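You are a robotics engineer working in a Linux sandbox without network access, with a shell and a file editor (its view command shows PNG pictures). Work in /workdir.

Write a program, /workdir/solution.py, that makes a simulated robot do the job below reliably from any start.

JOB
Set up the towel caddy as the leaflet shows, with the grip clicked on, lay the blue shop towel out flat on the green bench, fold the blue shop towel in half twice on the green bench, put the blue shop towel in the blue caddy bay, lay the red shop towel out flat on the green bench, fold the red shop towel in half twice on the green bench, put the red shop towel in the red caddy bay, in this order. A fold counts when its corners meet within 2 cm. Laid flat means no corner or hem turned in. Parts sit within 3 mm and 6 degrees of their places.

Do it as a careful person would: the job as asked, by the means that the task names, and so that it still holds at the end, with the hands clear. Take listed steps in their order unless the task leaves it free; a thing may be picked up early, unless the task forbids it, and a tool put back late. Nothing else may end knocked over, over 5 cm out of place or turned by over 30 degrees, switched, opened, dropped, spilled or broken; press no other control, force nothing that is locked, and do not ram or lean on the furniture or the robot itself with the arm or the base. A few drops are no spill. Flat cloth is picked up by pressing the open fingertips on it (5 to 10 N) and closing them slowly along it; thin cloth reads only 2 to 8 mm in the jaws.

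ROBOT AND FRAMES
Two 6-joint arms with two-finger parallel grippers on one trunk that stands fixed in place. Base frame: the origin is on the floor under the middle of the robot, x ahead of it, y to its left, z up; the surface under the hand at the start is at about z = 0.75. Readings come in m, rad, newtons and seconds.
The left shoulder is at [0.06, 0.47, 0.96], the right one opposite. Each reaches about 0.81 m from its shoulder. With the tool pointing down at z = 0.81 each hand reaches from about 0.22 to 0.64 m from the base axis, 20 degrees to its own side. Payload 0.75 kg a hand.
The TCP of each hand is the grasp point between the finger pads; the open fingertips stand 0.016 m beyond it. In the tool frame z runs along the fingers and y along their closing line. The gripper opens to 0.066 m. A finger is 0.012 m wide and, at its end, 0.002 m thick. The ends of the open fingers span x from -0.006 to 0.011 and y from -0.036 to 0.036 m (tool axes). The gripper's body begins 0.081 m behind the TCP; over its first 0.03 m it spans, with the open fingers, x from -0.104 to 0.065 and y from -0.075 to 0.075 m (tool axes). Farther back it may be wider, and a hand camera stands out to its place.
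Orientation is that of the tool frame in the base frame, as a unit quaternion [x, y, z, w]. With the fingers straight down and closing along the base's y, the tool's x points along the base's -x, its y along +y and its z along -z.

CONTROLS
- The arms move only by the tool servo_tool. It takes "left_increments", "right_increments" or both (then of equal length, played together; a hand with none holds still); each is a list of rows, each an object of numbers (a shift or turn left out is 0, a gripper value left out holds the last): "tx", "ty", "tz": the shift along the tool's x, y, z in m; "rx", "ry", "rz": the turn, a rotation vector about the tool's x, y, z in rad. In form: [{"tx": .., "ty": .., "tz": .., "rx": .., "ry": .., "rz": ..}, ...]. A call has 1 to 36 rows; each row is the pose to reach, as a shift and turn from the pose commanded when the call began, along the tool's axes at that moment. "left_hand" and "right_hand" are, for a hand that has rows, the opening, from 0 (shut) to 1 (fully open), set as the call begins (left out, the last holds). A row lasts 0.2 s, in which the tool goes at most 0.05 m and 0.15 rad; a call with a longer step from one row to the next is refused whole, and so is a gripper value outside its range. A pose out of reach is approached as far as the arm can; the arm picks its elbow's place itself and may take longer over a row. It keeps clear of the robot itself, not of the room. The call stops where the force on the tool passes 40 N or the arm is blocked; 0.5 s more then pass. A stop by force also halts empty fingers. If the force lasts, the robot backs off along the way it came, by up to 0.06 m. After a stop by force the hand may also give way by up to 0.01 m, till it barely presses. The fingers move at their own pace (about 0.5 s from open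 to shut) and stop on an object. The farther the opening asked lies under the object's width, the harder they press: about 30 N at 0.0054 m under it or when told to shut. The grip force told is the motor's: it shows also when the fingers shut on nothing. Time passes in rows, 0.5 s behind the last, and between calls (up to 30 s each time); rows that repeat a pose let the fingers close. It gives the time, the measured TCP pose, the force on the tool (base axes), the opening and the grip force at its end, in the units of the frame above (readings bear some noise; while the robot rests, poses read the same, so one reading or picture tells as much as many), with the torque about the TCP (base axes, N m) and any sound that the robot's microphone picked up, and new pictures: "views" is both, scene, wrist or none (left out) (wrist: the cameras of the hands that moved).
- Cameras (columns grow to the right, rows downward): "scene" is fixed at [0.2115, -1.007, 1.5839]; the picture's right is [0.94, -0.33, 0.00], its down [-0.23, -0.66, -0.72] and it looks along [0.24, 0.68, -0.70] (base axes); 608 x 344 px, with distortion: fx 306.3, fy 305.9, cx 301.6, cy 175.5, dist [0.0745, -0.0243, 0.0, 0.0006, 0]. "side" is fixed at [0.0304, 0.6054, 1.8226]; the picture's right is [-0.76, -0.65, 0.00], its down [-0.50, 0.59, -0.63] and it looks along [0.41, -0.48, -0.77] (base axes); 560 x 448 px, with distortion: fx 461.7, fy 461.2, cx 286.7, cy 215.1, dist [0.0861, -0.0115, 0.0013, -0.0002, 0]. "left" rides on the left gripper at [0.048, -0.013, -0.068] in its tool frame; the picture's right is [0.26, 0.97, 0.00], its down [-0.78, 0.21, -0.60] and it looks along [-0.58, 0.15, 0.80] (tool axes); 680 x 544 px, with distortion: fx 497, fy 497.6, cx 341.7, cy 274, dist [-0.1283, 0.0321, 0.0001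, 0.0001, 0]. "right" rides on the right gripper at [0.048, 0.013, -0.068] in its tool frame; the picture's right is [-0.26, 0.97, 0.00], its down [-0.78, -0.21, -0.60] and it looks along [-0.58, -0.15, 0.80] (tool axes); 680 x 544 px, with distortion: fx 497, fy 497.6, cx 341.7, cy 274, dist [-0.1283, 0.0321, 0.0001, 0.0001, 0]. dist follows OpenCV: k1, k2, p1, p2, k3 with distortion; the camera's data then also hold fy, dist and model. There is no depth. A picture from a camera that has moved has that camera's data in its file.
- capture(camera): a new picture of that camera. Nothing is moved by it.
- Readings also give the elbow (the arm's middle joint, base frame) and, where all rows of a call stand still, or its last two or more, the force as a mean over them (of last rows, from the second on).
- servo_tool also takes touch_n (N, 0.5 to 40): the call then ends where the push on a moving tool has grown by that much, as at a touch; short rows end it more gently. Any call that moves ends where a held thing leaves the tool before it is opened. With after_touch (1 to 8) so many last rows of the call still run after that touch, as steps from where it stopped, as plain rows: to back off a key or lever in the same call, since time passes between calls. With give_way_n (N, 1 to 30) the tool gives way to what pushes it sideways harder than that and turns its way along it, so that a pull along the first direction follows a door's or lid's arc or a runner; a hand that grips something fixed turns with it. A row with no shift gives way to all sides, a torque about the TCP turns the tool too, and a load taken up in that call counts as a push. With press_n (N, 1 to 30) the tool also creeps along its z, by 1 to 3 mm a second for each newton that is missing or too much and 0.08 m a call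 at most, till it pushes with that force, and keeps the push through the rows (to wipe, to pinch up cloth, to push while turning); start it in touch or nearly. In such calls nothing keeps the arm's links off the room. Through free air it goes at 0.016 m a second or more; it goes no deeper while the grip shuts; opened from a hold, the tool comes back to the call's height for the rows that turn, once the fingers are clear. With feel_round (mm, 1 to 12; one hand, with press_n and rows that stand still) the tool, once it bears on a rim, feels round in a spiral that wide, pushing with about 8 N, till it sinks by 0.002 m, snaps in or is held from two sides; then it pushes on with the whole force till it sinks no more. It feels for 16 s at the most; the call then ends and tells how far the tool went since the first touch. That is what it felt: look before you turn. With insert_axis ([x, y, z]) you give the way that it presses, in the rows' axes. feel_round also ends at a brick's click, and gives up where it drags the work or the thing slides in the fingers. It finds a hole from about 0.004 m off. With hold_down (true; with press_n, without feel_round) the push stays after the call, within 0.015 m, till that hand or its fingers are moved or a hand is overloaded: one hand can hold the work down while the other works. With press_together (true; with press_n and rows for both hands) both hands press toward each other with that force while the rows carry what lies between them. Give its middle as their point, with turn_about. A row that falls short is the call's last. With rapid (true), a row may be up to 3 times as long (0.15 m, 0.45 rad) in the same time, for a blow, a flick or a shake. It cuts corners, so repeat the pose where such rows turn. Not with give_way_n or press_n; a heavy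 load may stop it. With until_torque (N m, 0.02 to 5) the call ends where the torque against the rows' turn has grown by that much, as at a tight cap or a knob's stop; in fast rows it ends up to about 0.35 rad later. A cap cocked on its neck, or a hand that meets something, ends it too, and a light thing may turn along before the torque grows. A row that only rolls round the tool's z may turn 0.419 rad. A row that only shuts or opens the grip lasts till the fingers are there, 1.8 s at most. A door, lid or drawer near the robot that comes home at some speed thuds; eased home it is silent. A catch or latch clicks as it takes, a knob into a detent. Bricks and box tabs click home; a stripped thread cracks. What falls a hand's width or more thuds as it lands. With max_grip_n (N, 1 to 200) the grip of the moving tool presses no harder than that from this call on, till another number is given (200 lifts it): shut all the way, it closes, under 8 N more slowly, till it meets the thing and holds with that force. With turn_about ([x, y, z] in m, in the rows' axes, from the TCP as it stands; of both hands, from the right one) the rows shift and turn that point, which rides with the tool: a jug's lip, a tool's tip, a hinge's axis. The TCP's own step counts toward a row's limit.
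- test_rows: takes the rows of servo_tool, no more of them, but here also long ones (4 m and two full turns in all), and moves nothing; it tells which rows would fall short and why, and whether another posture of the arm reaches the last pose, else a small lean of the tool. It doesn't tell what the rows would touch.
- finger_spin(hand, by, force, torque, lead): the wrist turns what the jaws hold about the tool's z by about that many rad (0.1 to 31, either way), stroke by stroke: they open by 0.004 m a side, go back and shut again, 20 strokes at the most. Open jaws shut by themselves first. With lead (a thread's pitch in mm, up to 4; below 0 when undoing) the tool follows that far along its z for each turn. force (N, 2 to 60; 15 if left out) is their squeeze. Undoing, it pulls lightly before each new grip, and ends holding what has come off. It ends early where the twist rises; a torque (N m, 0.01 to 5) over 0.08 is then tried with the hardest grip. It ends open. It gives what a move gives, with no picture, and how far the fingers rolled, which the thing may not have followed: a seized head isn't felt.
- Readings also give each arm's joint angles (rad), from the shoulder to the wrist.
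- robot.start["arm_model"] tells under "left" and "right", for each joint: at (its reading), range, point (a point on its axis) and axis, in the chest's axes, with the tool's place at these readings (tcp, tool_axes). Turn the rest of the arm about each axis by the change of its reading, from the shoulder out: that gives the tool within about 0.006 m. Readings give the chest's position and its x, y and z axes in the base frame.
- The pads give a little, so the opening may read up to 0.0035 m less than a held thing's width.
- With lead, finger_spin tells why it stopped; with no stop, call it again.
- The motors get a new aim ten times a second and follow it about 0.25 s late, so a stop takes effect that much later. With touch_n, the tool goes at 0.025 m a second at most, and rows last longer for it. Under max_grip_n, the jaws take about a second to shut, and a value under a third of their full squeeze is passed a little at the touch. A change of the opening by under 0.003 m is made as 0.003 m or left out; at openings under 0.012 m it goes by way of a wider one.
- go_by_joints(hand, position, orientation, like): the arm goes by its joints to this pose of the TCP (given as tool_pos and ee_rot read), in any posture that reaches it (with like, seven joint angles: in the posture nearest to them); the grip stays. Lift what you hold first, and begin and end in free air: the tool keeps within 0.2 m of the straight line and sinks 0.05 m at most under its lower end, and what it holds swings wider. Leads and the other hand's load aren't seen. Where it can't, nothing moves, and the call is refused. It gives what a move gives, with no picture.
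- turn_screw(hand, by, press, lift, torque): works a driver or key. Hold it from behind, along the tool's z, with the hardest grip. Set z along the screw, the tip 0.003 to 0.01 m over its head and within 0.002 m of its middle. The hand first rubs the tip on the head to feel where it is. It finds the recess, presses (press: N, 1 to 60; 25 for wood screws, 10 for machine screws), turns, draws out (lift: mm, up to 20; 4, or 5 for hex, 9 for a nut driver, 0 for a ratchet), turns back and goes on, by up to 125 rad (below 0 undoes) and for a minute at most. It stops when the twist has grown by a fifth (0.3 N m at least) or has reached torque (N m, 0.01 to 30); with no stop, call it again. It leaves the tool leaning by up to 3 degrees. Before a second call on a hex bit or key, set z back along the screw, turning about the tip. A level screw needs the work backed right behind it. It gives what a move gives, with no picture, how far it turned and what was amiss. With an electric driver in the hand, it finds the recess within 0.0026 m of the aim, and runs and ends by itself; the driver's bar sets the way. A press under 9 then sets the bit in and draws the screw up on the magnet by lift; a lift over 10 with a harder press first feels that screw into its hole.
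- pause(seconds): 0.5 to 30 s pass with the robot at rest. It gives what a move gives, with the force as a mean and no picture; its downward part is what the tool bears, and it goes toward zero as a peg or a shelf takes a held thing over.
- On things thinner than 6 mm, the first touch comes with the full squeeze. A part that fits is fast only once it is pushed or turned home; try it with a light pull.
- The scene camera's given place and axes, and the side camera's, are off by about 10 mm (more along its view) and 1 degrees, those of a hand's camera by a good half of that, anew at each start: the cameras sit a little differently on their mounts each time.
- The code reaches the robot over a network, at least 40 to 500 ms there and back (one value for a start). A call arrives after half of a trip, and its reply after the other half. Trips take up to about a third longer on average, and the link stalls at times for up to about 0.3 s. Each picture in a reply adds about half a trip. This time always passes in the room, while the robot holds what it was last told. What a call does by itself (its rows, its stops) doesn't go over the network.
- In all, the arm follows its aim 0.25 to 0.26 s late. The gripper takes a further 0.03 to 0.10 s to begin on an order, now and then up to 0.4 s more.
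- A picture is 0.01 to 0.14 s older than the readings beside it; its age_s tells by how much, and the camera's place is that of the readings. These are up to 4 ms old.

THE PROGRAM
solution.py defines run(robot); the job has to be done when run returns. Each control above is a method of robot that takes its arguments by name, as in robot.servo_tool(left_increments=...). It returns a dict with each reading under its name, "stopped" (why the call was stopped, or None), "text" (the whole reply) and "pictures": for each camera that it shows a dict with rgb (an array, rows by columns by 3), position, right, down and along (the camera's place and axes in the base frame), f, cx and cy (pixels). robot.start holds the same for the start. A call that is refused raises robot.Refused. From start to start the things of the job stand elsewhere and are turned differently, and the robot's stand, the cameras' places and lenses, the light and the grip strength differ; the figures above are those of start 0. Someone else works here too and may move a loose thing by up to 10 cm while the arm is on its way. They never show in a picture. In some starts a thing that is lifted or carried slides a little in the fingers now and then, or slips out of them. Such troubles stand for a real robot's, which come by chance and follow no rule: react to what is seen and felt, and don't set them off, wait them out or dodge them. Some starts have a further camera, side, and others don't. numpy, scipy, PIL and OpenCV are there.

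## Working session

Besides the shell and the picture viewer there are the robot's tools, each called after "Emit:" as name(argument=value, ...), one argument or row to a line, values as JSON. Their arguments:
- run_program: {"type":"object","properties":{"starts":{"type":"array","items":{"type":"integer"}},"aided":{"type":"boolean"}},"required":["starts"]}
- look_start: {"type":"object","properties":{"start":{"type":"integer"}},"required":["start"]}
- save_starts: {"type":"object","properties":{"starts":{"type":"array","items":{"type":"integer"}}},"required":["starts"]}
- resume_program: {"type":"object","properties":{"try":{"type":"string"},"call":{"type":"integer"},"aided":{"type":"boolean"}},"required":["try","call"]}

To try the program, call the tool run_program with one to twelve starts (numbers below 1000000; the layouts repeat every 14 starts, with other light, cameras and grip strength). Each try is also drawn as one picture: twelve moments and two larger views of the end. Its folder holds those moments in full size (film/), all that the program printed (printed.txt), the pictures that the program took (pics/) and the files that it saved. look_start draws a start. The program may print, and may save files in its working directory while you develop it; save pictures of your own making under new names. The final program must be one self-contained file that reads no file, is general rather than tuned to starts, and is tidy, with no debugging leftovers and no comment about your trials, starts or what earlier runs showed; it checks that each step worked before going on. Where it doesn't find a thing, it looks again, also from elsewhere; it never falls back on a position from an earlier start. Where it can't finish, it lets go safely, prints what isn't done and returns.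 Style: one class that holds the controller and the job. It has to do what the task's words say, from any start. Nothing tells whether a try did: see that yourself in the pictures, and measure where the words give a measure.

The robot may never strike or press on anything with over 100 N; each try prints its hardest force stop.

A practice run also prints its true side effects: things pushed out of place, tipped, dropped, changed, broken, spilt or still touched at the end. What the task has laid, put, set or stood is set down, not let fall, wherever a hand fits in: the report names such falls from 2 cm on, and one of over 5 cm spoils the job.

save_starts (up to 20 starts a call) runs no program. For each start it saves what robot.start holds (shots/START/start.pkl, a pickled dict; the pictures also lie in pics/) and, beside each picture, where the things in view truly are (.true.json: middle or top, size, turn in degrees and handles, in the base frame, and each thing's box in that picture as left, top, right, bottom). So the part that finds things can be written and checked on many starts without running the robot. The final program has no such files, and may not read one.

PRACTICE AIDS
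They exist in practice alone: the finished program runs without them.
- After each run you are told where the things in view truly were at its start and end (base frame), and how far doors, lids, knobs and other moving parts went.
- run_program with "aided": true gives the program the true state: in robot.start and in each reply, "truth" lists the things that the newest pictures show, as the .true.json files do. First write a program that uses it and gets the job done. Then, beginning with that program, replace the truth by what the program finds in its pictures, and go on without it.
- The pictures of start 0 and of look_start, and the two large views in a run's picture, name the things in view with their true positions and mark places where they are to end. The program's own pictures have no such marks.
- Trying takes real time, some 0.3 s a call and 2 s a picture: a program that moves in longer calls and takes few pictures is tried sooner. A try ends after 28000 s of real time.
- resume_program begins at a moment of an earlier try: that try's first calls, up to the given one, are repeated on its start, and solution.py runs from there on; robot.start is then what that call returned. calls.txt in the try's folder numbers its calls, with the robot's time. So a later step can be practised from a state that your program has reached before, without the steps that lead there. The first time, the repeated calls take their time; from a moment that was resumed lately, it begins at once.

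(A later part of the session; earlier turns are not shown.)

```bash
cd /workdir && cat src/p2_motion.py && cat full.py && cat solution.py && cat exp4.py
```

```text
    # ------------------------------------------------------------------ kinematics

    def make_arm(self, hand):
        start = self.robot.start
        model = start["arm_model"][hand]
        chest, axes = np.array(start["chest position"]), np.array(start["chest axes"]).T
        limits = np.array(model["range"])[JOINTS]
        tool = Rotation.from_matrix(axes @ np.array(model["tool_axes"]).T).as_matrix()
        return SimpleNamespace(
            home=np.array(model["at"])[JOINTS], low=limits[:, 0], high=limits[:, 1],
            points=chest + np.array(model["point"])[JOINTS] @ axes.T,
            axes=unit(np.array(model["axis"])[JOINTS] @ axes.T),
            tool=(chest + axes @ np.array(model["tcp"]), tool),
            offset=np.zeros(6), base=(np.zeros(3), np.eye(3)), way=np.zeros(6), opening=1.0, lost=True)

    def forward(self, hand, q):
        """The tool's pose and Jacobian at these joint angles."""
        arm = self.arms[hand]
        (shift, rotation), axes, points = arm.base, [], []
        for axis, point, angle in zip(arm.axes, arm.points, q - arm.home):
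            axes.append(rotation @ axis)
            points.append(rotation @ point + shift)
            rotation = rotation @ turn(axis * angle)
            shift = points[-1] - rotation @ point
        pose = compose((shift, rotation), arm.tool)
        axes = np.array(axes)
        return pose, np.vstack([np.cross(axes, pose[0] - np.array(points)).T, axes.T])

    def inverse(self, hand, pose, seed):
        """Joint angles near the seed for this pose, and how far they miss it."""
        q = np.array(seed, float)
        for _ in range(40):
            now, jacobian = self.forward(hand, q)
            miss = gap(now, pose)
            if np.abs(miss).max() < 1e-5:
                break
            step = np.linalg.solve(jacobian.T @ jacobian + 1e-5 * np.eye(6), jacobian.T @ miss)
            q += step * min(1.0, 0.4 / np.abs(step).max())
        return q, np.abs(miss).max()

    def posture(self, hand, pose, margin=0.06):
        """Elbow-up joint angles for this pose, or None where it is not comfortably in reach."""
        arm = self.arms[hand]
        side = np.sign(arm.axes[0][2])
        wrist = pose[0] - 0.2 * pose[1][:, 2] - arm.points[1]
        if np.linalg.norm(wrist) > 0.6 - margin / 8:
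            return None
        azimuth = bearing(wrist)
        roll = wrap(azimuth - bearing(turn([0, 0, -np.pi / 2]) @ pose[1][:, 1]))
        q, miss = self.inverse(hand, pose, [side * azimuth, 0.3, 1.6, 0.0, 1.3, side * roll])
        inside = (q > arm.low + margin).all() and (q < arm.high - margin).all()
        return q if miss < 1e-4 and inside and q[4] > 0.25 else None

    def read_pose(self, hand):
        rotation = Rotation.from_quat(self.state[hand + "_ee_rot"]).as_matrix()
        return compose(self.arms[hand].base, (np.array(self.state[hand + "_tool_pos"]), rotation))

    def joints(self, hand):
        """The true joint angles: the motors' readings plus their calibrated offsets."""
        seed = np.array(self.state[hand + "_joint angles"])[JOINTS]
        return self.inverse(hand, self.read_pose(hand), seed)[0] + self.arms[hand].offset

    def pose(self, hand):
        return self.forward(hand, self.joints(hand))[0]

    def width(self, hand):
        return self.state[hand + "_gripper_width"]

    # ---------------------------------------------------------------------- motion

    @staticmethod
    def lag(q, way):
        """How far each joint rests from its command after moving that way (sag and friction)."""
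        upper, fore, tool = np.sin([q[1] + 0.197, q[1] + q[2], q[1] + q[2] + q[4]])
        rising = [-2.8, -13.8 + 8.9 * upper + 13.5 * fore + 4.9 * tool, -1.0, -2.3, -4.6, -2.9]
        falling = [2.8, 9.5 + 26.4 * upper + 19.2 * fore + 5.1 * tool, 14.5, 2.3, 3.0, 2.9]
        return (np.array(rising) * (1 + way) + np.array(falling) * (1 - way)) / 2000

    def commands(self, hand, path, forces):
        """Poses to command so that the soft arm follows the path and pushes with the forces."""
        arm = self.arms[hand]
        q = anchor = self.joints(hand)
        way, poses = arm.way.copy(), []
        for pose, force in zip(path, forces):
            q, miss = self.inverse(hand, pose, q)
            if miss > 1e-3 or (q < arm.low).any() or (q > arm.high).any():
                raise JobError(f"the {hand} hand cannot reach {np.round(pose[0], 2)}")
            moved = np.abs(q - anchor) > 0.0008
            way[moved], anchor = np.sign(q - anchor)[moved], np.where(moved, q, anchor)
            bend = self.forward(hand, q)[1][:3].T @ force / STIFFNESS
            poses.append(self.forward(hand, q - arm.offset - self.lag(q, way) + bend)[0])
        return poses, way

    def servo(self, commands, grip=None, **options):
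        """Plays commanded poses, as many for each hand. Returns why it stopped early, if it did."""
        queue = [{hand: self.arms[hand].command for hand in commands}]
        for poses in zip(*commands.values()):
            last, row = queue[-1], dict(zip(commands, poses))
            steps = [gap(last[hand], row[hand]) for hand in commands]
            parts = int(max(max(np.linalg.norm(s[:3]) / ROW_SHIFT, np.linalg.norm(s[3:]) / ROW_TURN)
                            for s in steps) / (2.9 if options.get("rapid") else 1)) + 1
            queue += [{hand: blend(last[hand], row[hand], k / parts) for hand in commands}
                      for k in range(1, parts + 1)]
        for first in range(1, len(queue), MAX_ROWS):
            rows, call = queue[first:first + MAX_ROWS], dict(options)
            for hand in commands:
                arm = self.arms[hand]
                shifts = [compose(invert(arm.command), row[hand]) for row in rows]
                call[hand + "_increments"] = [
                    dict(zip(("tx", "ty", "tz", "rx", "ry", "rz"), map(float, (*p, *turn_of(r)))))
                    for p, r in shifts]
                if grip and hand in grip:
                    call[hand + "_hand"] = arm.opening = float(np.clip(grip[hand], 0, 1))
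            self.state = self.robot.servo_tool(**call)
            for hand in commands:
                self.arms[hand].command = rows[-1][hand]
            stopped = self.state["stopped"] or next(
                (news for news in ("out of reach", "commanded pose") if news in self.state["text"]), None)
            if stopped:
                for hand in commands:
                    self.arms[hand].lost = True
                return stopped
        return None

    def jump(self, hand, pose, q=None):
        """Goes by the joints through free air; this also makes the commanded pose known again."""
        arm = self.arms[hand]
        q = self.posture(hand, pose, 0.02) if q is None else q
        if q is None:
            raise JobError(f"the {hand} hand cannot reach {np.round(pose[0], 2)}")
        way = q - self.joints(hand)
        way = np.sign(way) * (np.abs(way) > 0.003)
        motors = q - arm.offset - self.lag(q, way)
        command = self.forward(hand, motors)[0]
        position, rotation = compose(invert(arm.base), command)
        self.state = self.robot.go_by_joints(
            hand=hand, position=position.tolist(), orientation=Rotation.from_matrix(rotation).as_quat().tolist(),
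            like=np.insert(motors, 2, 0.0).tolist())
        arm.command, arm.goal, arm.way, arm.lost = command, pose, way, False

    def try_jump(self, hand, pose):
        """Jumps to the pose if there is a way, and tells whether there was."""
        try:
            self.jump(hand, pose)
        except (JobError, self.robot.Refused):
            return False
        return True

    def follow(self, paths, grip=None, forces=None, **options):
        """Follows one pose a row with each hand. Returns why it stopped early, if it did."""
        commands = {}
        for hand, path in paths.items():
            arm = self.arms[hand]
            if arm.lost:
                self.jump(hand, self.pose(hand), self.joints(hand))
            push = (forces or {}).get(hand, np.zeros(3))
            commands[hand], arm.way = self.commands(hand, path, np.broadcast_to(push, (len(path), 3)))
            arm.goal = path[-1]
        return self.servo(commands, grip, **options)

    def move(self, routes, speed=0.2, rest=0, **options):
        """Eases each hand through its waypoints (poses, or points at the same orientation)."""
        legs = {}
        for hand, route in routes.items():
            legs[hand] = [self.pose(hand)]
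            facing = self.arms[hand].goal[1]
            for stop in route if isinstance(route, list) else [route]:
                facing = stop[1] if isinstance(stop, tuple) else facing
                legs[hand].append(stop if isinstance(stop, tuple) else (np.array(stop, float), facing))
        times = np.max([[max(np.linalg.norm(step[:3]) / speed, np.linalg.norm(step[3:]) / 0.62, 0.01)
                         for step in map(gap, leg[:-1], leg[1:])] for leg in legs.values()], axis=0)
        marks = np.r_[0, np.cumsum(times)]
        count = int(np.ceil(marks[-1] / ROW_TIME)) + 1
        pace = np.minimum(1, np.minimum(np.arange(count) + 0.6, np.arange(count, 0, -1) - 0.4))
        places = np.interp(np.cumsum(pace) / pace.sum() * marks[-1], marks, np.arange(len(marks)))
        paths = {hand: [blend(leg[k], leg[k + 1], place - k)
                        for place in places for k in [min(int(place), len(leg) - 2)]] + [leg[-1]] * rest
                 for hand, leg in legs.items()}
        return self.follow(paths, **options)

    def hold(self, hands, rows=1, **options):
        """Keeps the commanded poses for some rows, as while the fingers move."""
        return self.servo({hand: [self.arms[hand].command] * rows for hand in hands}, **options)

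from devrun import *
K=int(os.getcwd().split('start')[-1]) if 'start' in os.getcwd() else 0
def full(robot,assemble=True,colours=('blue','red'),cls=Dev):
    s=cls(Counting(robot)); s.has_side='side' in robot.start['pictures']; s.robot.truth=robot.start.get('truth')
    s.log('TUNE',vars(TUNE)); s.calibrate(); s.save('cal')
    if assemble:
        try: s.set_up_caddy()
        except JobError as e: s.log('ASSEMBLY FAILED',e)
    for c in colours:
        try: s.put_away(c); s.log('DONE',c)
        except JobError as e:
            s.log('TOWEL FAILED',c,e)
            for h in HANDS: s.park(h)
            if c=='blue': break
    for h in HANDS: s.park(h)
import sys; sys.path.insert(0,'/workdir')
from full import *
PLAN={41:'R1',42:'R1',43:'R1',44:'R2',45:'R2',46:'R2',47:'R3',48:'R3',49:'B1',50:'B1',51:'B2',52:'B2'}
V=dict(R1=dict(direct=False),R2={},R3=dict(first=-.8),B1=dict(first=.7),B2={})
@guarded
def run(robot):
    p=PLAN[K]; vars(TUNE).update(steps=12,passes=5,until=2 if p[0]=='B' else 0,**V[p])
    s=Dev(Counting(robot)); s.has_side='side' in robot.start['pictures']; s.log(p); s.calibrate(); s.save('cal')
    if p[0]=='R':
        b=s.find_towel('blue'); s.slide_towel(b,b.centre,at((.27,.42),0),0.0)
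    s.put_away('red' if p[0]=='R' else 'blue')
from full import *
RUN=int(os.path.basename(os.getcwd())[:3]) if os.path.basename(os.getcwd())[:3].isdigit() else 0
def resumed(robot,f):
    s=Exp4.load(robot,'/workdir/runs/'+f+'.pkl'); s.has_side=any('side' in x for x in os.listdir('/workdir/runs/'+f.split('/')[0]+'/pics')); return s
class Exp4(Dev):
    order=None
    def C(s):
        s.robot.capture(camera='side' if s.has_side else 'scene'); return np.array(s.true(s.colour+' shop towel')['own_corners'])*1000-[0,0,750]
    def rep(s,tag,way=1):
        C=s.C()
        if s.order is None: s.order=np.argsort(-way*C[:,0])
        C=C[s.order]; f=lambda a:str(np.round(a).astype(int).tolist()).replace(' ',''); tip=np.mean([fingertips_of(s.pose(h)) for h in HANDS],0)*1000
        s.log('REP',tag,'back',round(way*(tip[0]-C[0,0])),'along',f(way*(C[0,0]-C[1:,0])),'y',f(C[1:,1]-C[0,1]),'z',f(C[:,2]),'max',round(max(np.linalg.norm(a-b) for a in C for b in C)))
    def grips2(s,towel,folds=1,inset=.02,least=.35):
        (far_right, far_left, near_left, near_right), angle = s.square_of(towel, SIDE / (folds + 1)); spots=[]
        for side, far, near in ((-1, far_left, near_left), (1, far_right, near_right)):
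            ahead = unit(far - near); inward = side * np.cross(UP, ahead); spot = (far + near) / 2 + 0.03 * inward
            before, behind, beside = (s.span_of(towel, spot, axis) for axis in (ahead, -ahead, -inward))
            spots.append(spot + (before - behind) / 2 * ahead + (inset - beside) * inward)
        left, right = spots; along = unit(right - left); ahead = np.cross(UP, along)
        s.g=s.plan_grips({"left": (left, along, ahead), "right": (right, -along, ahead)}, least)
        s.mid=(left+right)/2; s.sq=turn((-np.pi / 2 - bearing(along)) * UP); return s.g
    def P(s,x,z,most,way=1):
        for lean in np.r_[most:0:-0.05*np.sign(most or 1), 0]:
            poses = {hand: fingertips_over((x, WORK[1], 0) + s.sq @ (grip.point - s.mid), turn([0, way * lean, 0]) @ s.sq @ s.grip_pose(grip)[1], z) for hand, grip in s.g.items()}
            if all(s.can_work(hand, pose) for hand, pose in poses.items()): break
        s.leans.append(round(lean,2)); return poses
    def lay(s,tag,stops,way=1,speed=.12,each=()):
        s.leans=[]; S=[s.P(*x,way) for x in stops]; s.log('LAY',tag,s.leans)
        s.carry({h:[raised(s.arms[h].goal,BENCH_Z+.145-fingertips_of(s.arms[h].goal)[2]),S[0][h]] for h in HANDS},.12); s.hold(HANDS,2); s.rep(tag+' hang',way)
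        cuts=[1,*each,len(S)]
        for a,b in zip(cuts,cuts[1:]):
            s.carry(seq(*S[a:b]),speed); s.rep(f'{tag} {b-1}',way)
```

```bash
cd /workdir && cat an2.py && python3 an2.py 053 && python3 an2.py 055; cat an3.py; python3 an3.py 053; cat devrun.py | head -120
```

```text
# components of fold 2: corners relative to the lowest one, x along the way of laying
import sys,glob,re,numpy as np
for d in sorted(glob.glob(f'runs/{sys.argv[1]}*')):
    L=open(d+'/log.txt').read().split('\n'); T=eval(L[0].split('TUNE')[1]); 
    for i,l in enumerate(L):
        if 'STATE' in l and l.endswith(' 2') and any('widths' in x for x in L[i-4:i]):
            C=np.array(eval(L[i-1].split('TRUE')[1])[0]); w=T['way']
            H=np.array(eval('['+[x for x in L[:i] if 'TRUE hanging' in x][-1].split('hanging [')[1].split(']]')[0]+']]'))
            o=np.argsort(-w*H[:,0]); R=(C[o]-C[o[0]]*[1,1,0])*[-w,1,1]; Hh=(H[o]-[H[:,0].mean(),H[:,1].mean(),0])*[w,1,1]
            wd=[x for x in L[:i] if 'widths' in x][-1].split('widths')[1]
            print(d[14:],w,T['lean'],T['shift'],T['bites'][1],'hang',Hh.round().astype(int).tolist(),'end',R.tolist(),wd,'y',C[:,1].mean().round())
28 1 1.0 0.0 0.066 hang [[14, 1, 27], [6, -1, 21], [-2, 2, 34], [-18, -3, 36]] end [[0, 0, 2], [15, 3, 2], [10, 4, 4], [17, 5, 9]]  [0.0034, 0.0044] y -89.0
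30 1 0 0.0138 0.066 hang [[12, -1, 24], [6, -3, 15], [-2, 9, 44], [-16, -4, 48]] end [[0, 0, 3], [17, 3, 2], [-1, 10, 5], [2, 9, 9]]  [0.0044, 0.0037] y -88.0
31 1 1.0 0.0 0.056 hang [[18, -1, 13], [-4, -6, 12], [-6, 7, 34], [-9, 1, 12]] end [[0, 0, 1], [5, -3, 2], [-7, 10, 4], [9, 4, 2]]  [0.009, 0.0032] y 35.0
32 1 1.0 0.0 0.066 hang [[12, 4, 23], [9, 4, 10], [0, -4, 33], [-22, -4, 39]] end [[0, 0, 3], [20, 9, 3], [3, -1, 4], [5, 1, 13]]  [0.003, 0.0047] y -67.0
34 1 0 0.0138 0.066 hang [[12, 2, 16], [12, -2, 15], [-8, -2, 34], [-16, 2, 45]] end [[0, 0, 6], [5, -5, 6], [-7, -9, 7], [-12, -7, 12]]  [0.0042, 0.0034] y 49.0
35 1 1.0 0.0 0.056 hang [[10, -5, 27], [8, -2, 13], [-4, 7, 33], [-14, 1, 39]] end [[0, 0, 2], [20, 4, 1], [7, 17, 5], [7, 15, 8]]  [0.0038, 0.0042] y -82.0
36 1 1.0 0.0 0.066 hang [[7, 2, 27], [3, 5, 29], [3, -17, 38], [-14, 9, 44]] end [[0, 0, 5], [11, -2, 10], [-6, -19, 6], [0, -1, 15]]  [0.0039, 0.0039] y 58.0
40 1 1.0 0.0 0.066 hang [[14, 1, 30], [11, -3, 28], [-7, 3, 36], [-19, -2, 39]] end [[0, 0, 1], [6, -1, 2], [12, 6, 2], [16, 9, 7]]  [0.0033, 0.0037] y -78.0
40 1 1.0 0.0 0.066 hang [[16, 11, 17], [14, 4, 32], [-7, -8, 36], [-23, -6, 38]] end [[0, 0, 1], [-19, -9, 1], [-7, -14, 1], [-5, -13, 4]]  [0.0033, 0.0039] y -70.0
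# stow: plies bottom->top, offset along +y (longer) / x relative to the mean, at each stage
import sys,glob,re,numpy as np
for d in sorted(glob.glob(f'runs/{sys.argv[1]}*')):
    L=open(d+'/log.txt').read().split('\n')
    for i,l in enumerate(L):
        if 'TRUE scooped' in l:
            pre=[x for x in L[:i] if 'SEEN' in x][-1]; post=[x for x in L[i:] if 'SEEN' in x][0]
            g=lambda x:np.array(eval('[['+x.split('TRUE')[1].split('[[')[-1].lstrip('[').split(']]')[0]+']]'))
            H=g([x for x in L[:i] if 'TRUE hanging' in x][-1]); w=eval(L[0].split('TUNE')[1])['way']; o=np.argsort(-w*H[:,0])
            S=[g(pre)]+[g(x) for x in L[i:i+6] if re.search(r's\] TRUE',x)]+[g(post)]
            print(d[14:],*[str((C[o,1]-C[o[0],1]).tolist()).replace(' ','') for C in S],'x',(S[0][o,0]-S[0][o[0],0]).tolist(),(S[-1][o,0]-S[-1][o[0],0]).tolist(),'z',S[-1][o,2].tolist(),[x for x in L[i:] if ' width' in x][0].split('width')[1],'top',pre.split(',')[-3],post.split(',')[-3])
28 [0,15,10,17] [0,15,11,15] [0,16,5,11] [0,6,-6,-4] [0,5,-7,-5] x [0, 2, 3, 4] [0, 1, 3, 3] z [8, 11, 11, 17]  0.0039 top  0.78  0.781
30 [0,16,-2,0] [0,16,-2,-1] [0,15,-7,-3] [0,14,-15,-16] [0,13,-17,-18] x [0, 4, 10, 9] [0, 5, -2, -3] z [9, 16, 11, 16]  0.0071 top  0.788  0.785
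31 [0,6,-7,9] [0,6,-9,8] [0,5,-7,8] [0,0,-14,1] [0,0,-15,2] x [0, -2, 9, 5] [0, 0, 7, 5] z [7, 9, 10, 10]  0.0035 top  0.769  0.78
32 [0,20,2,4] [0,21,3,4] [0,21,3,8] [0,13,-4,-3] [0,14,-3,-4] x [0, 9, -1, 0] [0, 0, -6, -4] z [7, 11, 9, 18]  0.0047 top  0.775  0.782
34 [0,4,-8,-12] [0,3,-10,-14] [0,-2,-17,-21] [0,-2,-19,-24] [0,-1,-14,-19] x [0, -6, -9, -6] [0, -6, -9, -15] z [22, 19, 14, 17]  0.0053 top  0.768  0.787
35 [0,19,4,5] [0,21,7,8] [0,20,0,3] [0,12,-10,-8] [0,12,-10,-9] x [0, 8, 18, 17] [0, 2, 15, 15] z [7, 7, 11, 13]  0.0068 top  0.769  0.783
36 [0,10,-7,0] [0,9,-8,-4] [0,7,-7,0] [0,-2,-12,-13] [0,-1,-12,-12] x [0, -1, -19, 0] [0, 1, -15, -4] z [10, 17, 11, 21]  0.0037 top  0.769  0.787
40 [0,6,13,15] [0,5,11,13] [0,6,12,14] [0,2,5,4] [0,2,4,4] x [0, -1, 6, 9] [0, -2, 3, 4] z [7, 9, 10, 15]  0.0038 top  0.774  0.791
40 [0,-18,-7,-5] [0,-22,-9,-6] [0,-18,-10,-6] [0,4,-5,0] [0,3,-6,-3] x [0, -10, -14, -14] [0, 9, -7, -5] z [8, 7, 7, 11]  0.004 top  0.787  0.794
import sys,pickle,time,os; sys.path.insert(0,'/workdir')
from job import *
del run
import job
np.set_printoptions(linewidth=200,suppress=True,precision=4,legacy='1.25')
r=np.radians
SKIP=('left_','right_','chest','time_s','stops so','left joints allow','right joints allow')
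class Counting:
    """robot proxy that counts calls"""
    def __init__(s,robot,n=0): s._r=robot; s.n=n; s.start=robot.start; s.Refused=robot.Refused; s.truth=None; s.t=0
    def __getattr__(s,k):
        f=getattr(s._r,k)
        def g(*a,**kw):
            s.n+=1; o=f(*a,**kw)
            if o.get('truth'): s.truth=o['truth']
            s.t=o.get('time_s',s.t)
            odd=[l[:400] for l in o.get('text','').split('\n') if l and not l.startswith(SKIP)]
            if odd and k not in ('capture','test_rows'): print(f'[{s.n}] TEXT',odd,file=open('log.txt','a'))
            return o
        return g
def tidy(x):
    if isinstance(x,np.ndarray): return tidy(x.tolist())
    if isinstance(x,(list,tuple)): return [tidy(y) for y in x]
    if isinstance(x,dict): return {k:tidy(y) for k,y in x.items()}
    if isinstance(x,(float,np.floating)): return float(f'{x:.3g}') if abs(x)<1 and abs(x)>=5e-4 else round(float(x),1)
    return x
class Dev(TowelJob):
    def log(s,*a):
        with open('log.txt','a') as f: print(f'[{s.robot.n} {s.robot.t:.0f}s]',*map(tidy,a),file=f)
    def save(s,name):
        d={k:v for k,v in s.__dict__.items() if k not in ('robot','state')}
        pickle.dump((d,s.robot.n),open(name+'.pkl','wb')); s.log('saved',name,'call',s.robot.n,time.strftime('%H:%M:%S'))
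    @classmethod
    def load(c,robot,f):
        d,n=pickle.load(open(f,'rb')); s=c.__new__(c); s.chance=np.random.default_rng(0); s.__dict__.update(d); s.robot=Counting(robot,n); s.state=robot.start; return s
    def follow(s,paths,*a,**k):
        o=super().follow(paths,*a,**k)
        m={h:gap(p[-1],s.pose(h)) for h,p in paths.items()}
        if o or any(np.abs(x[:3]).max()>.005 for x in m.values()): s.log('MISS',o,{h:(x[:3]*1000).round().tolist() for h,x in m.items()})
        return o
    def rel(s,pose):
        p=compose(invert(s.caddy),pose); return (p[0]*1000).round(1).tolist(),np.degrees(turn_of(p[1])).round(1).tolist()
    def txt(s): return txt(s)
    def seen(s,towel,views):
        t=s.robot.truth and s.true(towel.colour+' shop towel'); q=s.quad_of(towel)
        s.log('SEEN',towel.colour,'area',towel.area/SIDE**2,'sides',(q.sides*1000).round().astype(int),'blur',q.blurs.round(1),'doubt',[round(c.doubt,1) for c in s.corners_of(towel)[:5]],
              'TRUE',t and ((np.array(t['own_corners'])*1000-[0,0,750]).round().astype(int),t['lies_open'],t['top_z'],'maxd',round(1000*max(np.linalg.norm(np.subtract(a,b)) for a in t['own_corners'] for b in t['own_corners']))))
        cv2.imwrite(f'o_{s.robot.n:03d}.png',draw_towel(s,towel,views,t)); return towel
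    def truth(s,tag):
        if not s.robot.truth: return
        s.robot.capture(camera='side' if s.has_side else 'scene')
        c=getattr(s,'colour','blue'); t=s.true(c+' shop towel')
        if t:
            C=np.array(t['own_corners'])*1000-[0,0,750]
            s.log('TRUE',tag,C.round().astype(int),t['lies_open'],t['top_z'],'maxd',round(max(np.linalg.norm(a-b) for a in C for b in C)))
    has_side=False
    def find_towel(s,c,*a): s.colour=c; return super().find_towel(c,*a)
    def mark(s,part): s.save(getattr(part,'name',part).replace(' ','_'))
    def look(s,hand):
        v=super().look(hand); os.makedirs('views',exist_ok=True)
        pickle.dump((strip(v),s.caddy,getattr(s,'held',None),s.robot.truth),open(f'views/{s.robot.n:03d}.pkl','wb')); return v
    def true(s,name):
        T=s.robot.truth; T=T['things'] if isinstance(T,dict) else T
        for t in T:
            if t['name']==name: return t
import traceback
def guarded(f):
    def run(robot):
        try: f(robot)
        except Exception:
            open('log.txt','a').write(traceback.format_exc()); print('FAILED see log')
    return run
def tw(s,c='blue',cam='side'):
    o=s.robot.capture(camera=cam); t=s.true(c+' shop towel')
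    s.log(c,t and (t['own_corners'],t['lies_open'],t['top_z'])); return t
def tip_pose(point,R,h=0.0):
    return (at(point,h)-R@[0.0039,0,0.0155],R)
def pinch(s,grips,opening=0.5,force=7,**kw):
    s.move({h:(p[0]+0.03*UP,p[1]) for h,p in grips.items()},grip={h:opening for h in grips})
    paths={h:[(p[0]+z*UP,p[1]) for z in (0.018,0.008,0.002,0,0,0,0)] for h,p in grips.items()}
    s.follow(paths,forces={h:np.outer([0,0,0,.4,.8,1,1],-force*UP) for h in grips})
    for h in grips: s.log(h,'pressed',gap(grips[h],s.pose(h))*1000,s.state[h+'_contact_force'])
    s.hold(list(grips),1,grip={h:0 for h in grips},**kw)
    for h in grips: s.log(h,'shut',gap(grips[h],s.pose(h))*1000,s.width(h),s.state[h+'_gripper_force'])
def ortho(views,centre,half=0.24,step=0.0008,h=0.001):
    G=grid(np.array(centre[:2])-half,np.array(centre[:2])+half,step,h); acc=0; w=0
    for v in views:
        px=pixels_of(v,G); m=(sample(v.masks['seen'],px)>0.99)*(1.0 if v is views[0] else 1e-3)+1e-7; acc=acc+sample(v.rgb,px)*m[...,None]; w=w+m
    return np.ascontiguousarray(np.clip(acc/w[...,None],0,255).astype(np.uint8)[::-1,::-1,::-1])
def snap(s,hand,centre,c='blue',d=0.42,half=0.24,two=False):
    centre=at(centre,0); V=[]
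    for spin in (3,-1.5 if hand=='right' else 1.5)[:1+two]:
        s.jump(hand,s.vantage(hand,centre,d,(0,0),spin)); V.append(s.look(hand))
    step=half/300; im=ortho(V,centre,half,step); t=s.robot.truth and s.true(c+' shop towel')
    if t:
        s.log(c,t['own_corners'],t['lies_open'],t['top_z'])
        for k,p in enumerate(t['own_corners']):
            u=(int((centre[1]+half-p[1])/step),int((centre[0]+half-p[0])/step)); cv2.circle(im,u,3,(0,255,255),1); cv2.putText(im,str(k),(u[0]+6,u[1]),0,0.4,(0,255,255))
    cv2.imwrite(f'o_{s.robot.n:03d}.png',im); return t
def corners(s,c='blue'):
    C=np.array(s.true(c+' shop towel')['own_corners']); C[:,2]=.75; return C
def two(x,z,half,yc=0.0,lean=0,pitch=10):
    """both hands holding a hem along y, closing along x; lean>0: fingers point to +x. x,z are of the fingertips"""
    out={}
    for h,sd in (('left',1),('right',-1)):
        R=turn([0,-r(lean),0])@hand_down(-sd*np.pi/2,r(pitch)); out[h]=tip_pose([x,yc+sd*half],R,z)
    return out
def seq(*L): return {h:[l[h] for l in L] for h in L[0]}
def hemgrips(A,B,inward,inset=0.016,w=0.03,out=0.004,pitch=10):
    """A left corner, B right corner"""
    G={}; e=unit(B-A); n=np.cross(UP,e); n*=np.sign(n@inward)
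    for h,P,d in (('left',A,e),('right',B,-e)):
        G[h]=tip_pose(P+d*inset+n*(w/2-out),hand_down(bearing(d),r(pitch)))
    return G
def scoop(s,h,edge_pt,n,R0,w=0.036,out=0.008,tilt=0,force=4,steps=4,still=1.0,log=True):
    """edge_pt on the hem, n inward. R0 vertical hand with tool y along +-n. tilt>0: fingers point inward."""
    R=turn(np.cross(n,UP)*r(tilt))@R0; y=R[:,1]*np.sign(R[:,1]@n)
    def at_width(wk):
        outer=at(edge_pt,0)+n*(-out+(w-wk)*(0.5+0.5*still)*np.cos(r(tilt)))
        return (outer+y*wk/2-R@[.0039,0,.0155]+UP*.002*np.sin(r(tilt)),R)Traceback (most recent call last):
  File "/workdir/an2.py", line 4, in <module>
    L=open(d+'/log.txt').read().split('\n'); T=eval(L[0].split('TUNE')[1]);
                                                    ~~~~~~~~~~~~~~~~~~^^^
IndexError: list index out of range
```

```bash
cd /workdir && ls runs | tail -30 | tr '\n' ' '; echo; ls runs/054_start35 | head -30 | tr '\n' ' '; grep -E "REP|LAY|pinched|spans" runs/054_start35/log.txt | cut -c1-220; cat runs/054_start35/solution.py 2>/dev/null | head -40
```

```text
048_start15 049_start17 050_start17 051_start17 052_start16 053_start28 053_start29 053_start30 053_start31 053_start32 053_start33 053_start34 053_start35 053_start36 053_start37 053_start38 053_start40 054_start35 055_start41 055_start42 055_start43 055_start44 055_start45 055_start46 055_start47 055_start48 055_start49 055_start50 055_start51 055_start52 
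calls.txt film film.png log.txt o_321.png o_392.png pics pinched.pkl printed.txt solution.py views [329 480s] pinched [[[2.9, -0.596, 1.5], 0.0034, 0.55], [[-0.0855, 4.1, 2.6], 0.0038, 0.55]]
[329 480s] saved pinched call 329 23:08:47
[329 480s] LAY L0 [0.8, 0.8, 0.8, 0.7, 0.5, 0.25, 0.1]
[332 485s] REP L0 hang back -2 along [3,10,27] y [1,5,-6] z [30,24,35,39] max 29
[334 486s] REP L0 2 back 1 along [29,30,32] y [-5,1,-6] z [1,1,5,10] max 34
[336 488s] REP L0 3 back 47 along [13,12,11] y [1,6,0] z [4,1,3,4] max 13
[338 489s] REP L0 4 back 62 along [14,13,14] y [3,8,4] z [1,1,3,4] max 15
[340 491s] REP L0 5 back 77 along [13,11,13] y [2,7,6] z [1,1,4,8] max 16
[342 492s] REP L0 6 back 86 along [13,12,13] y [2,8,7] z [1,1,4,7] max 16
[342 492s] LAY L1 [0.8, 0.8, 0.8, 0.8, 0.8, 0.7, 0.6]
[345 497s] REP L1 hang back 2 along [2,8,23] y [1,5,-5] z [27,20,30,36] max 27
[347 499s] REP L1 2 back 31 along [17,20,17] y [2,7,0] z [4,1,1,3] max 21
[349 500s] REP L1 3 back 70 along [17,20,17] y [4,10,3] z [2,1,2,3] max 22
[351 502s] REP L1 4 back 88 along [17,20,16] y [3,9,4] z [2,1,2,7] max 22
[353 503s] REP L1 5 back 95 along [16,18,15] y [3,9,5] z [2,1,2,8] max 20
[355 504s] REP L1 6 back 95 along [15,18,15] y [3,10,5] z [2,1,2,8] max 21
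[355 504s] LAY L2 [0.0, 0.0, 0.0, 0.0, 0.0, 0.0, 0.0]
[358 509s] REP L2 hang back -7 along [-1,9,25] y [2,9,3] z [37,26,27,29] max 26
[360 511s] REP L2 3 back 51 along [19,26,34] y [3,11,11] z [2,1,1,1] max 36
[362 513s] REP L2 5 back 82 along [18,24,31] y [4,12,13] z [2,1,1,7] max 34
[364 514s] REP L2 6 back 83 along [18,24,31] y [4,11,13] z [2,1,1,7] max 34
[364 514s] LAY L3 [0.0, 0.0, 0.0, 0.0, 0.0, 0.0, 0.7, 0.65]
[367 520s] REP L3 hang back -9 along [-2,9,26] y [1,9,1] z [40,29,31,32] max 28
[369 522s] REP L3 5 back 77 along [21,25,37] y [3,10,13] z [2,1,1,7] max 40
[371 524s] REP L3 6 back 90 along [18,22,25] y [3,11,11] z [2,1,1,8] max 28
[373 526s] REP L3 7 back 90 along [18,22,24] y [3,11,11] z [2,1,2,8] max 27
[373 526s] LAY L4 [1.0, 1.0, 1.0, 1.0, 0.8, 0.7]
[376 530s] REP L4 hang back 5 along [0,9,22] y [-1,3,-9] z [27,18,33,40] max 32
[378 532s] REP L4 4 back 89 along [13,17,22] y [-1,6,4] z [1,1,2,8] max 23
[380 534s] REP L4 5 back 95 along [14,16,18] y [0,6,4] z [1,1,2,9] max 20
[384 538s] REP released back 97 along [13,15,16] y [0,6,5] z [1,1,3,9] max 19
import sys; sys.path.insert(0,'/workdir')
from exp4 import *
@guarded
def run(robot):
    s=resumed(robot,'053_start35/blue_313')
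    towel=s.find_towel("blue",WORK); s.pinch(towel,s.grips2(towel),.066); s.mark('pinched')
    s.lay('L0',[(.28+.11*a,.11*z,l) for (a,z),l in zip(DRAPES[1],LEANS)],each=(3,4,5,6))
    s.lay('L1',[(.25,.14,.8),(.27,.12,.8),(.32,.10,.8),(.36,.07,.8),(.39,.04,.8),(.41,.022,.8),(.44,.022,.8)],each=(3,4,5,6))
    s.lay('L2',[(.27,.14,0),(.29,.12,0),(.34,.10,0),(.39,.07,0),(.43,.04,0),(.46,.02,0),(.51,.02,0)],each=(4,6))
    s.lay('L3',[(.25,.14,0),(.27,.12,0),(.30,.10,0),(.33,.07,0),(.355,.04,0),(.375,.025,0),(.39,.025,.8),(.43,.025,.8)],each=(6,7))
    s.lay('L4',[(.25,.14,1),(.26,.12,1),(.29,.09,1),(.32,.06,1),(.35,.035,1),(.42,.03,1)],each=(5,))
    s.let_go(HANDS,.25); s.rep('released'); s.find_towel('blue',(.38,-.015))
```

```bash
cd /workdir && for s in 49 50 51; do echo == $s; grep -E "STATE|SEEN|spans|pinched|TRUE|widths|jammed" runs/055_start$s/log.txt | tail -14 | cut -c1-260; done
```

```text
== 49
[165 329s] SEEN blue area 0.504 sides [133, 272, 133, 282] blur [3.1, 2.7, 2.9, 1.5] doubt [0.5, 1.2, 2.3, 3.9, 3.9] TRUE [[[375, 136, 1], [385, -142, 1], [384, -147, 6], [377, 130, 10]], 0.51, 0.764, 'maxd', 283]
[165 329s] STATE blue 1
[165 329s] spans 139.2 141.2 35.1 [365.6, -9.1, 750.0]
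[165 329s] spans 138.9 140.2 29.2 [268.6, -12.3, 750.0]
[183 364s] SEEN blue area 0.499 sides [130, 270, 132, 280] blur [2.2, 3.4, 2.8, 2.9] doubt [1.0, 1.7, 1.9, 4.1, 4.3] TRUE [[[257, 61, 1], [535, 54, 1], [539, 53, 6], [263, 63, 10]], 0.52, 0.763, 'maxd', 282]
[183 364s] STATE blue 1
[183 364s] spans 138.8 140.7 34.4 [400.2, 36.4, 750.0]
[183 364s] spans 137.2 140.2 30.7 [397.1, -59.8, 750.0]
[191 381s] pinched [[[3.1, -0.414, 2.0], 0.0037, 0.55], [[3.3, 0.82, 2.1], 0.0032, 0.6]]
[192 381s] TRUE pinched [[277, 52, 1], [511, 54, 1], [512, 54, 6], [295, 59, 8]] 0.42 0.78 maxd 235
[195 387s] TRUE hanging [[259, 59, 35], [260, 53, 27], [285, 56, 25], [256, 65, 51]] 0.09 0.906 maxd 40
[196 391s] widths [0.0035, 0.0035]
[207 412s] SEEN blue area 0.245 sides [137, 130, 135, 125] blur [3.0, 1.3, 8.5, 7.4] doubt [1.3, 2.8, 2.8, 4.5, 4.7] TRUE [[[415, 65, 8], [409, 60, 8], [413, 61, 1], [426, 66, 15]], 0.25, 0.778, 'maxd', 20]
[207 412s] STATE blue 2
== 50
[229 354s] STATE blue 1
[229 354s] spans 139.5 136.7 36.4 [520.1, -17.0, 750.0]
[229 354s] spans 139.7 137.3 34.1 [422.8, -18.1, 750.0]
[247 381s] SEEN blue area 0.489 sides [134, 276, 121, 274] blur [2.0, 1.4, 2.9, 2.5] doubt [0.7, 1.4, 1.5, 1.6, 3.7] TRUE [[[270, -43, 5], [540, -90, 7], [535, -111, 4], [266, -47, 5]], 0.5, 0.779, 'maxd', 277]
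[247 381s] STATE blue 1
[247 381s] spans 139.3 137.8 35.7 [424.1, 33.9, 750.0]
[247 381s] spans 139.8 137.2 33.2 [401.5, -60.0, 750.0]
[255 393s] jammed [0.0034, 0.0104]
[257 396s] pinched [[[2.9, -1.5, 1.1], 0.0036, 0.55], [[5.6, 0.817, 2.7], 0.0101, 0.6]]
[258 396s] TRUE pinched [[305, -59, 7], [520, -86, 6], [508, -109, 3], [299, -57, 5]] 0.4 0.782 maxd 223
[261 401s] TRUE hanging [[271, -75, 35], [279, -66, 23], [274, -86, 30], [259, -56, 14]] 0.1 0.906 maxd 37
[262 404s] widths [0.0034, 0.0092]
[273 422s] SEEN blue area 0.266 sides [139, 123, 137, 135] blur [4.8, 1.4, 8.1, 10.1] doubt [1.7, 2.3, 2.3, 3.8, 4.3] TRUE [[[420, -77, 8], [419, -65, 1], [420, -83, 5], [399, -53, 8]], 0.27, 0.774, 'maxd', 37]
[273 422s] STATE blue 2
== 51
[241 401s] STATE blue 1
[241 401s] spans 137.0 144.4 35.7 [419.0, -14.1, 750.0]
[241 401s] spans 136.2 139.1 28.1 [517.7, -14.4, 750.0]
[259 431s] SEEN blue area 0.492 sides [283, 124, 270, 135] blur [0.8, 4.5, 0.7, 4.3] doubt [0.9, 1.2, 2.0, 2.7, 3.4] TRUE [[[538, 63, 4], [531, 58, 6], [261, 20, 3], [266, 29, 6]], 0.51, 0.763, 'maxd', 280]
[259 431s] STATE blue 1
[259 431s] spans 140.3 139.4 38.0 [401.7, 30.1, 750.0]
[259 431s] spans 136.1 138.6 26.5 [413.3, -63.3, 750.0]
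[267 447s] jammed [0.0038, 0.0086]
[269 456s] pinched [[[-0.333, -3.7, 1.8], 0.0038, 0.6], [[2.3, 3.2, 2.6], 0.0034, 0.6]]
[270 456s] TRUE pinched [[524, 48, 4], [511, 48, 5], [298, 29, 1], [317, 37, 5]] 0.39 0.783 maxd 227
[275 462s] TRUE hanging [[283, 47, 13], [286, 44, 29], [259, 52, 42], [274, 54, 45]] 0.09 0.909 maxd 38
[276 466s] widths [0.0036, 0.0032]
[287 483s] SEEN blue area 0.254 sides [150, 133, 115, 130] blur [4.9, 3.4, 4.9, 10.0] doubt [1.3, 1.5, 5.1, 5.5, 6.3] TRUE [[[400, 36, 3], [423, 41, 1], [418, 40, 7], [429, 48, 8]], 0.26, 0.776, 'maxd', 32]
[287 483s] STATE blue 2
```

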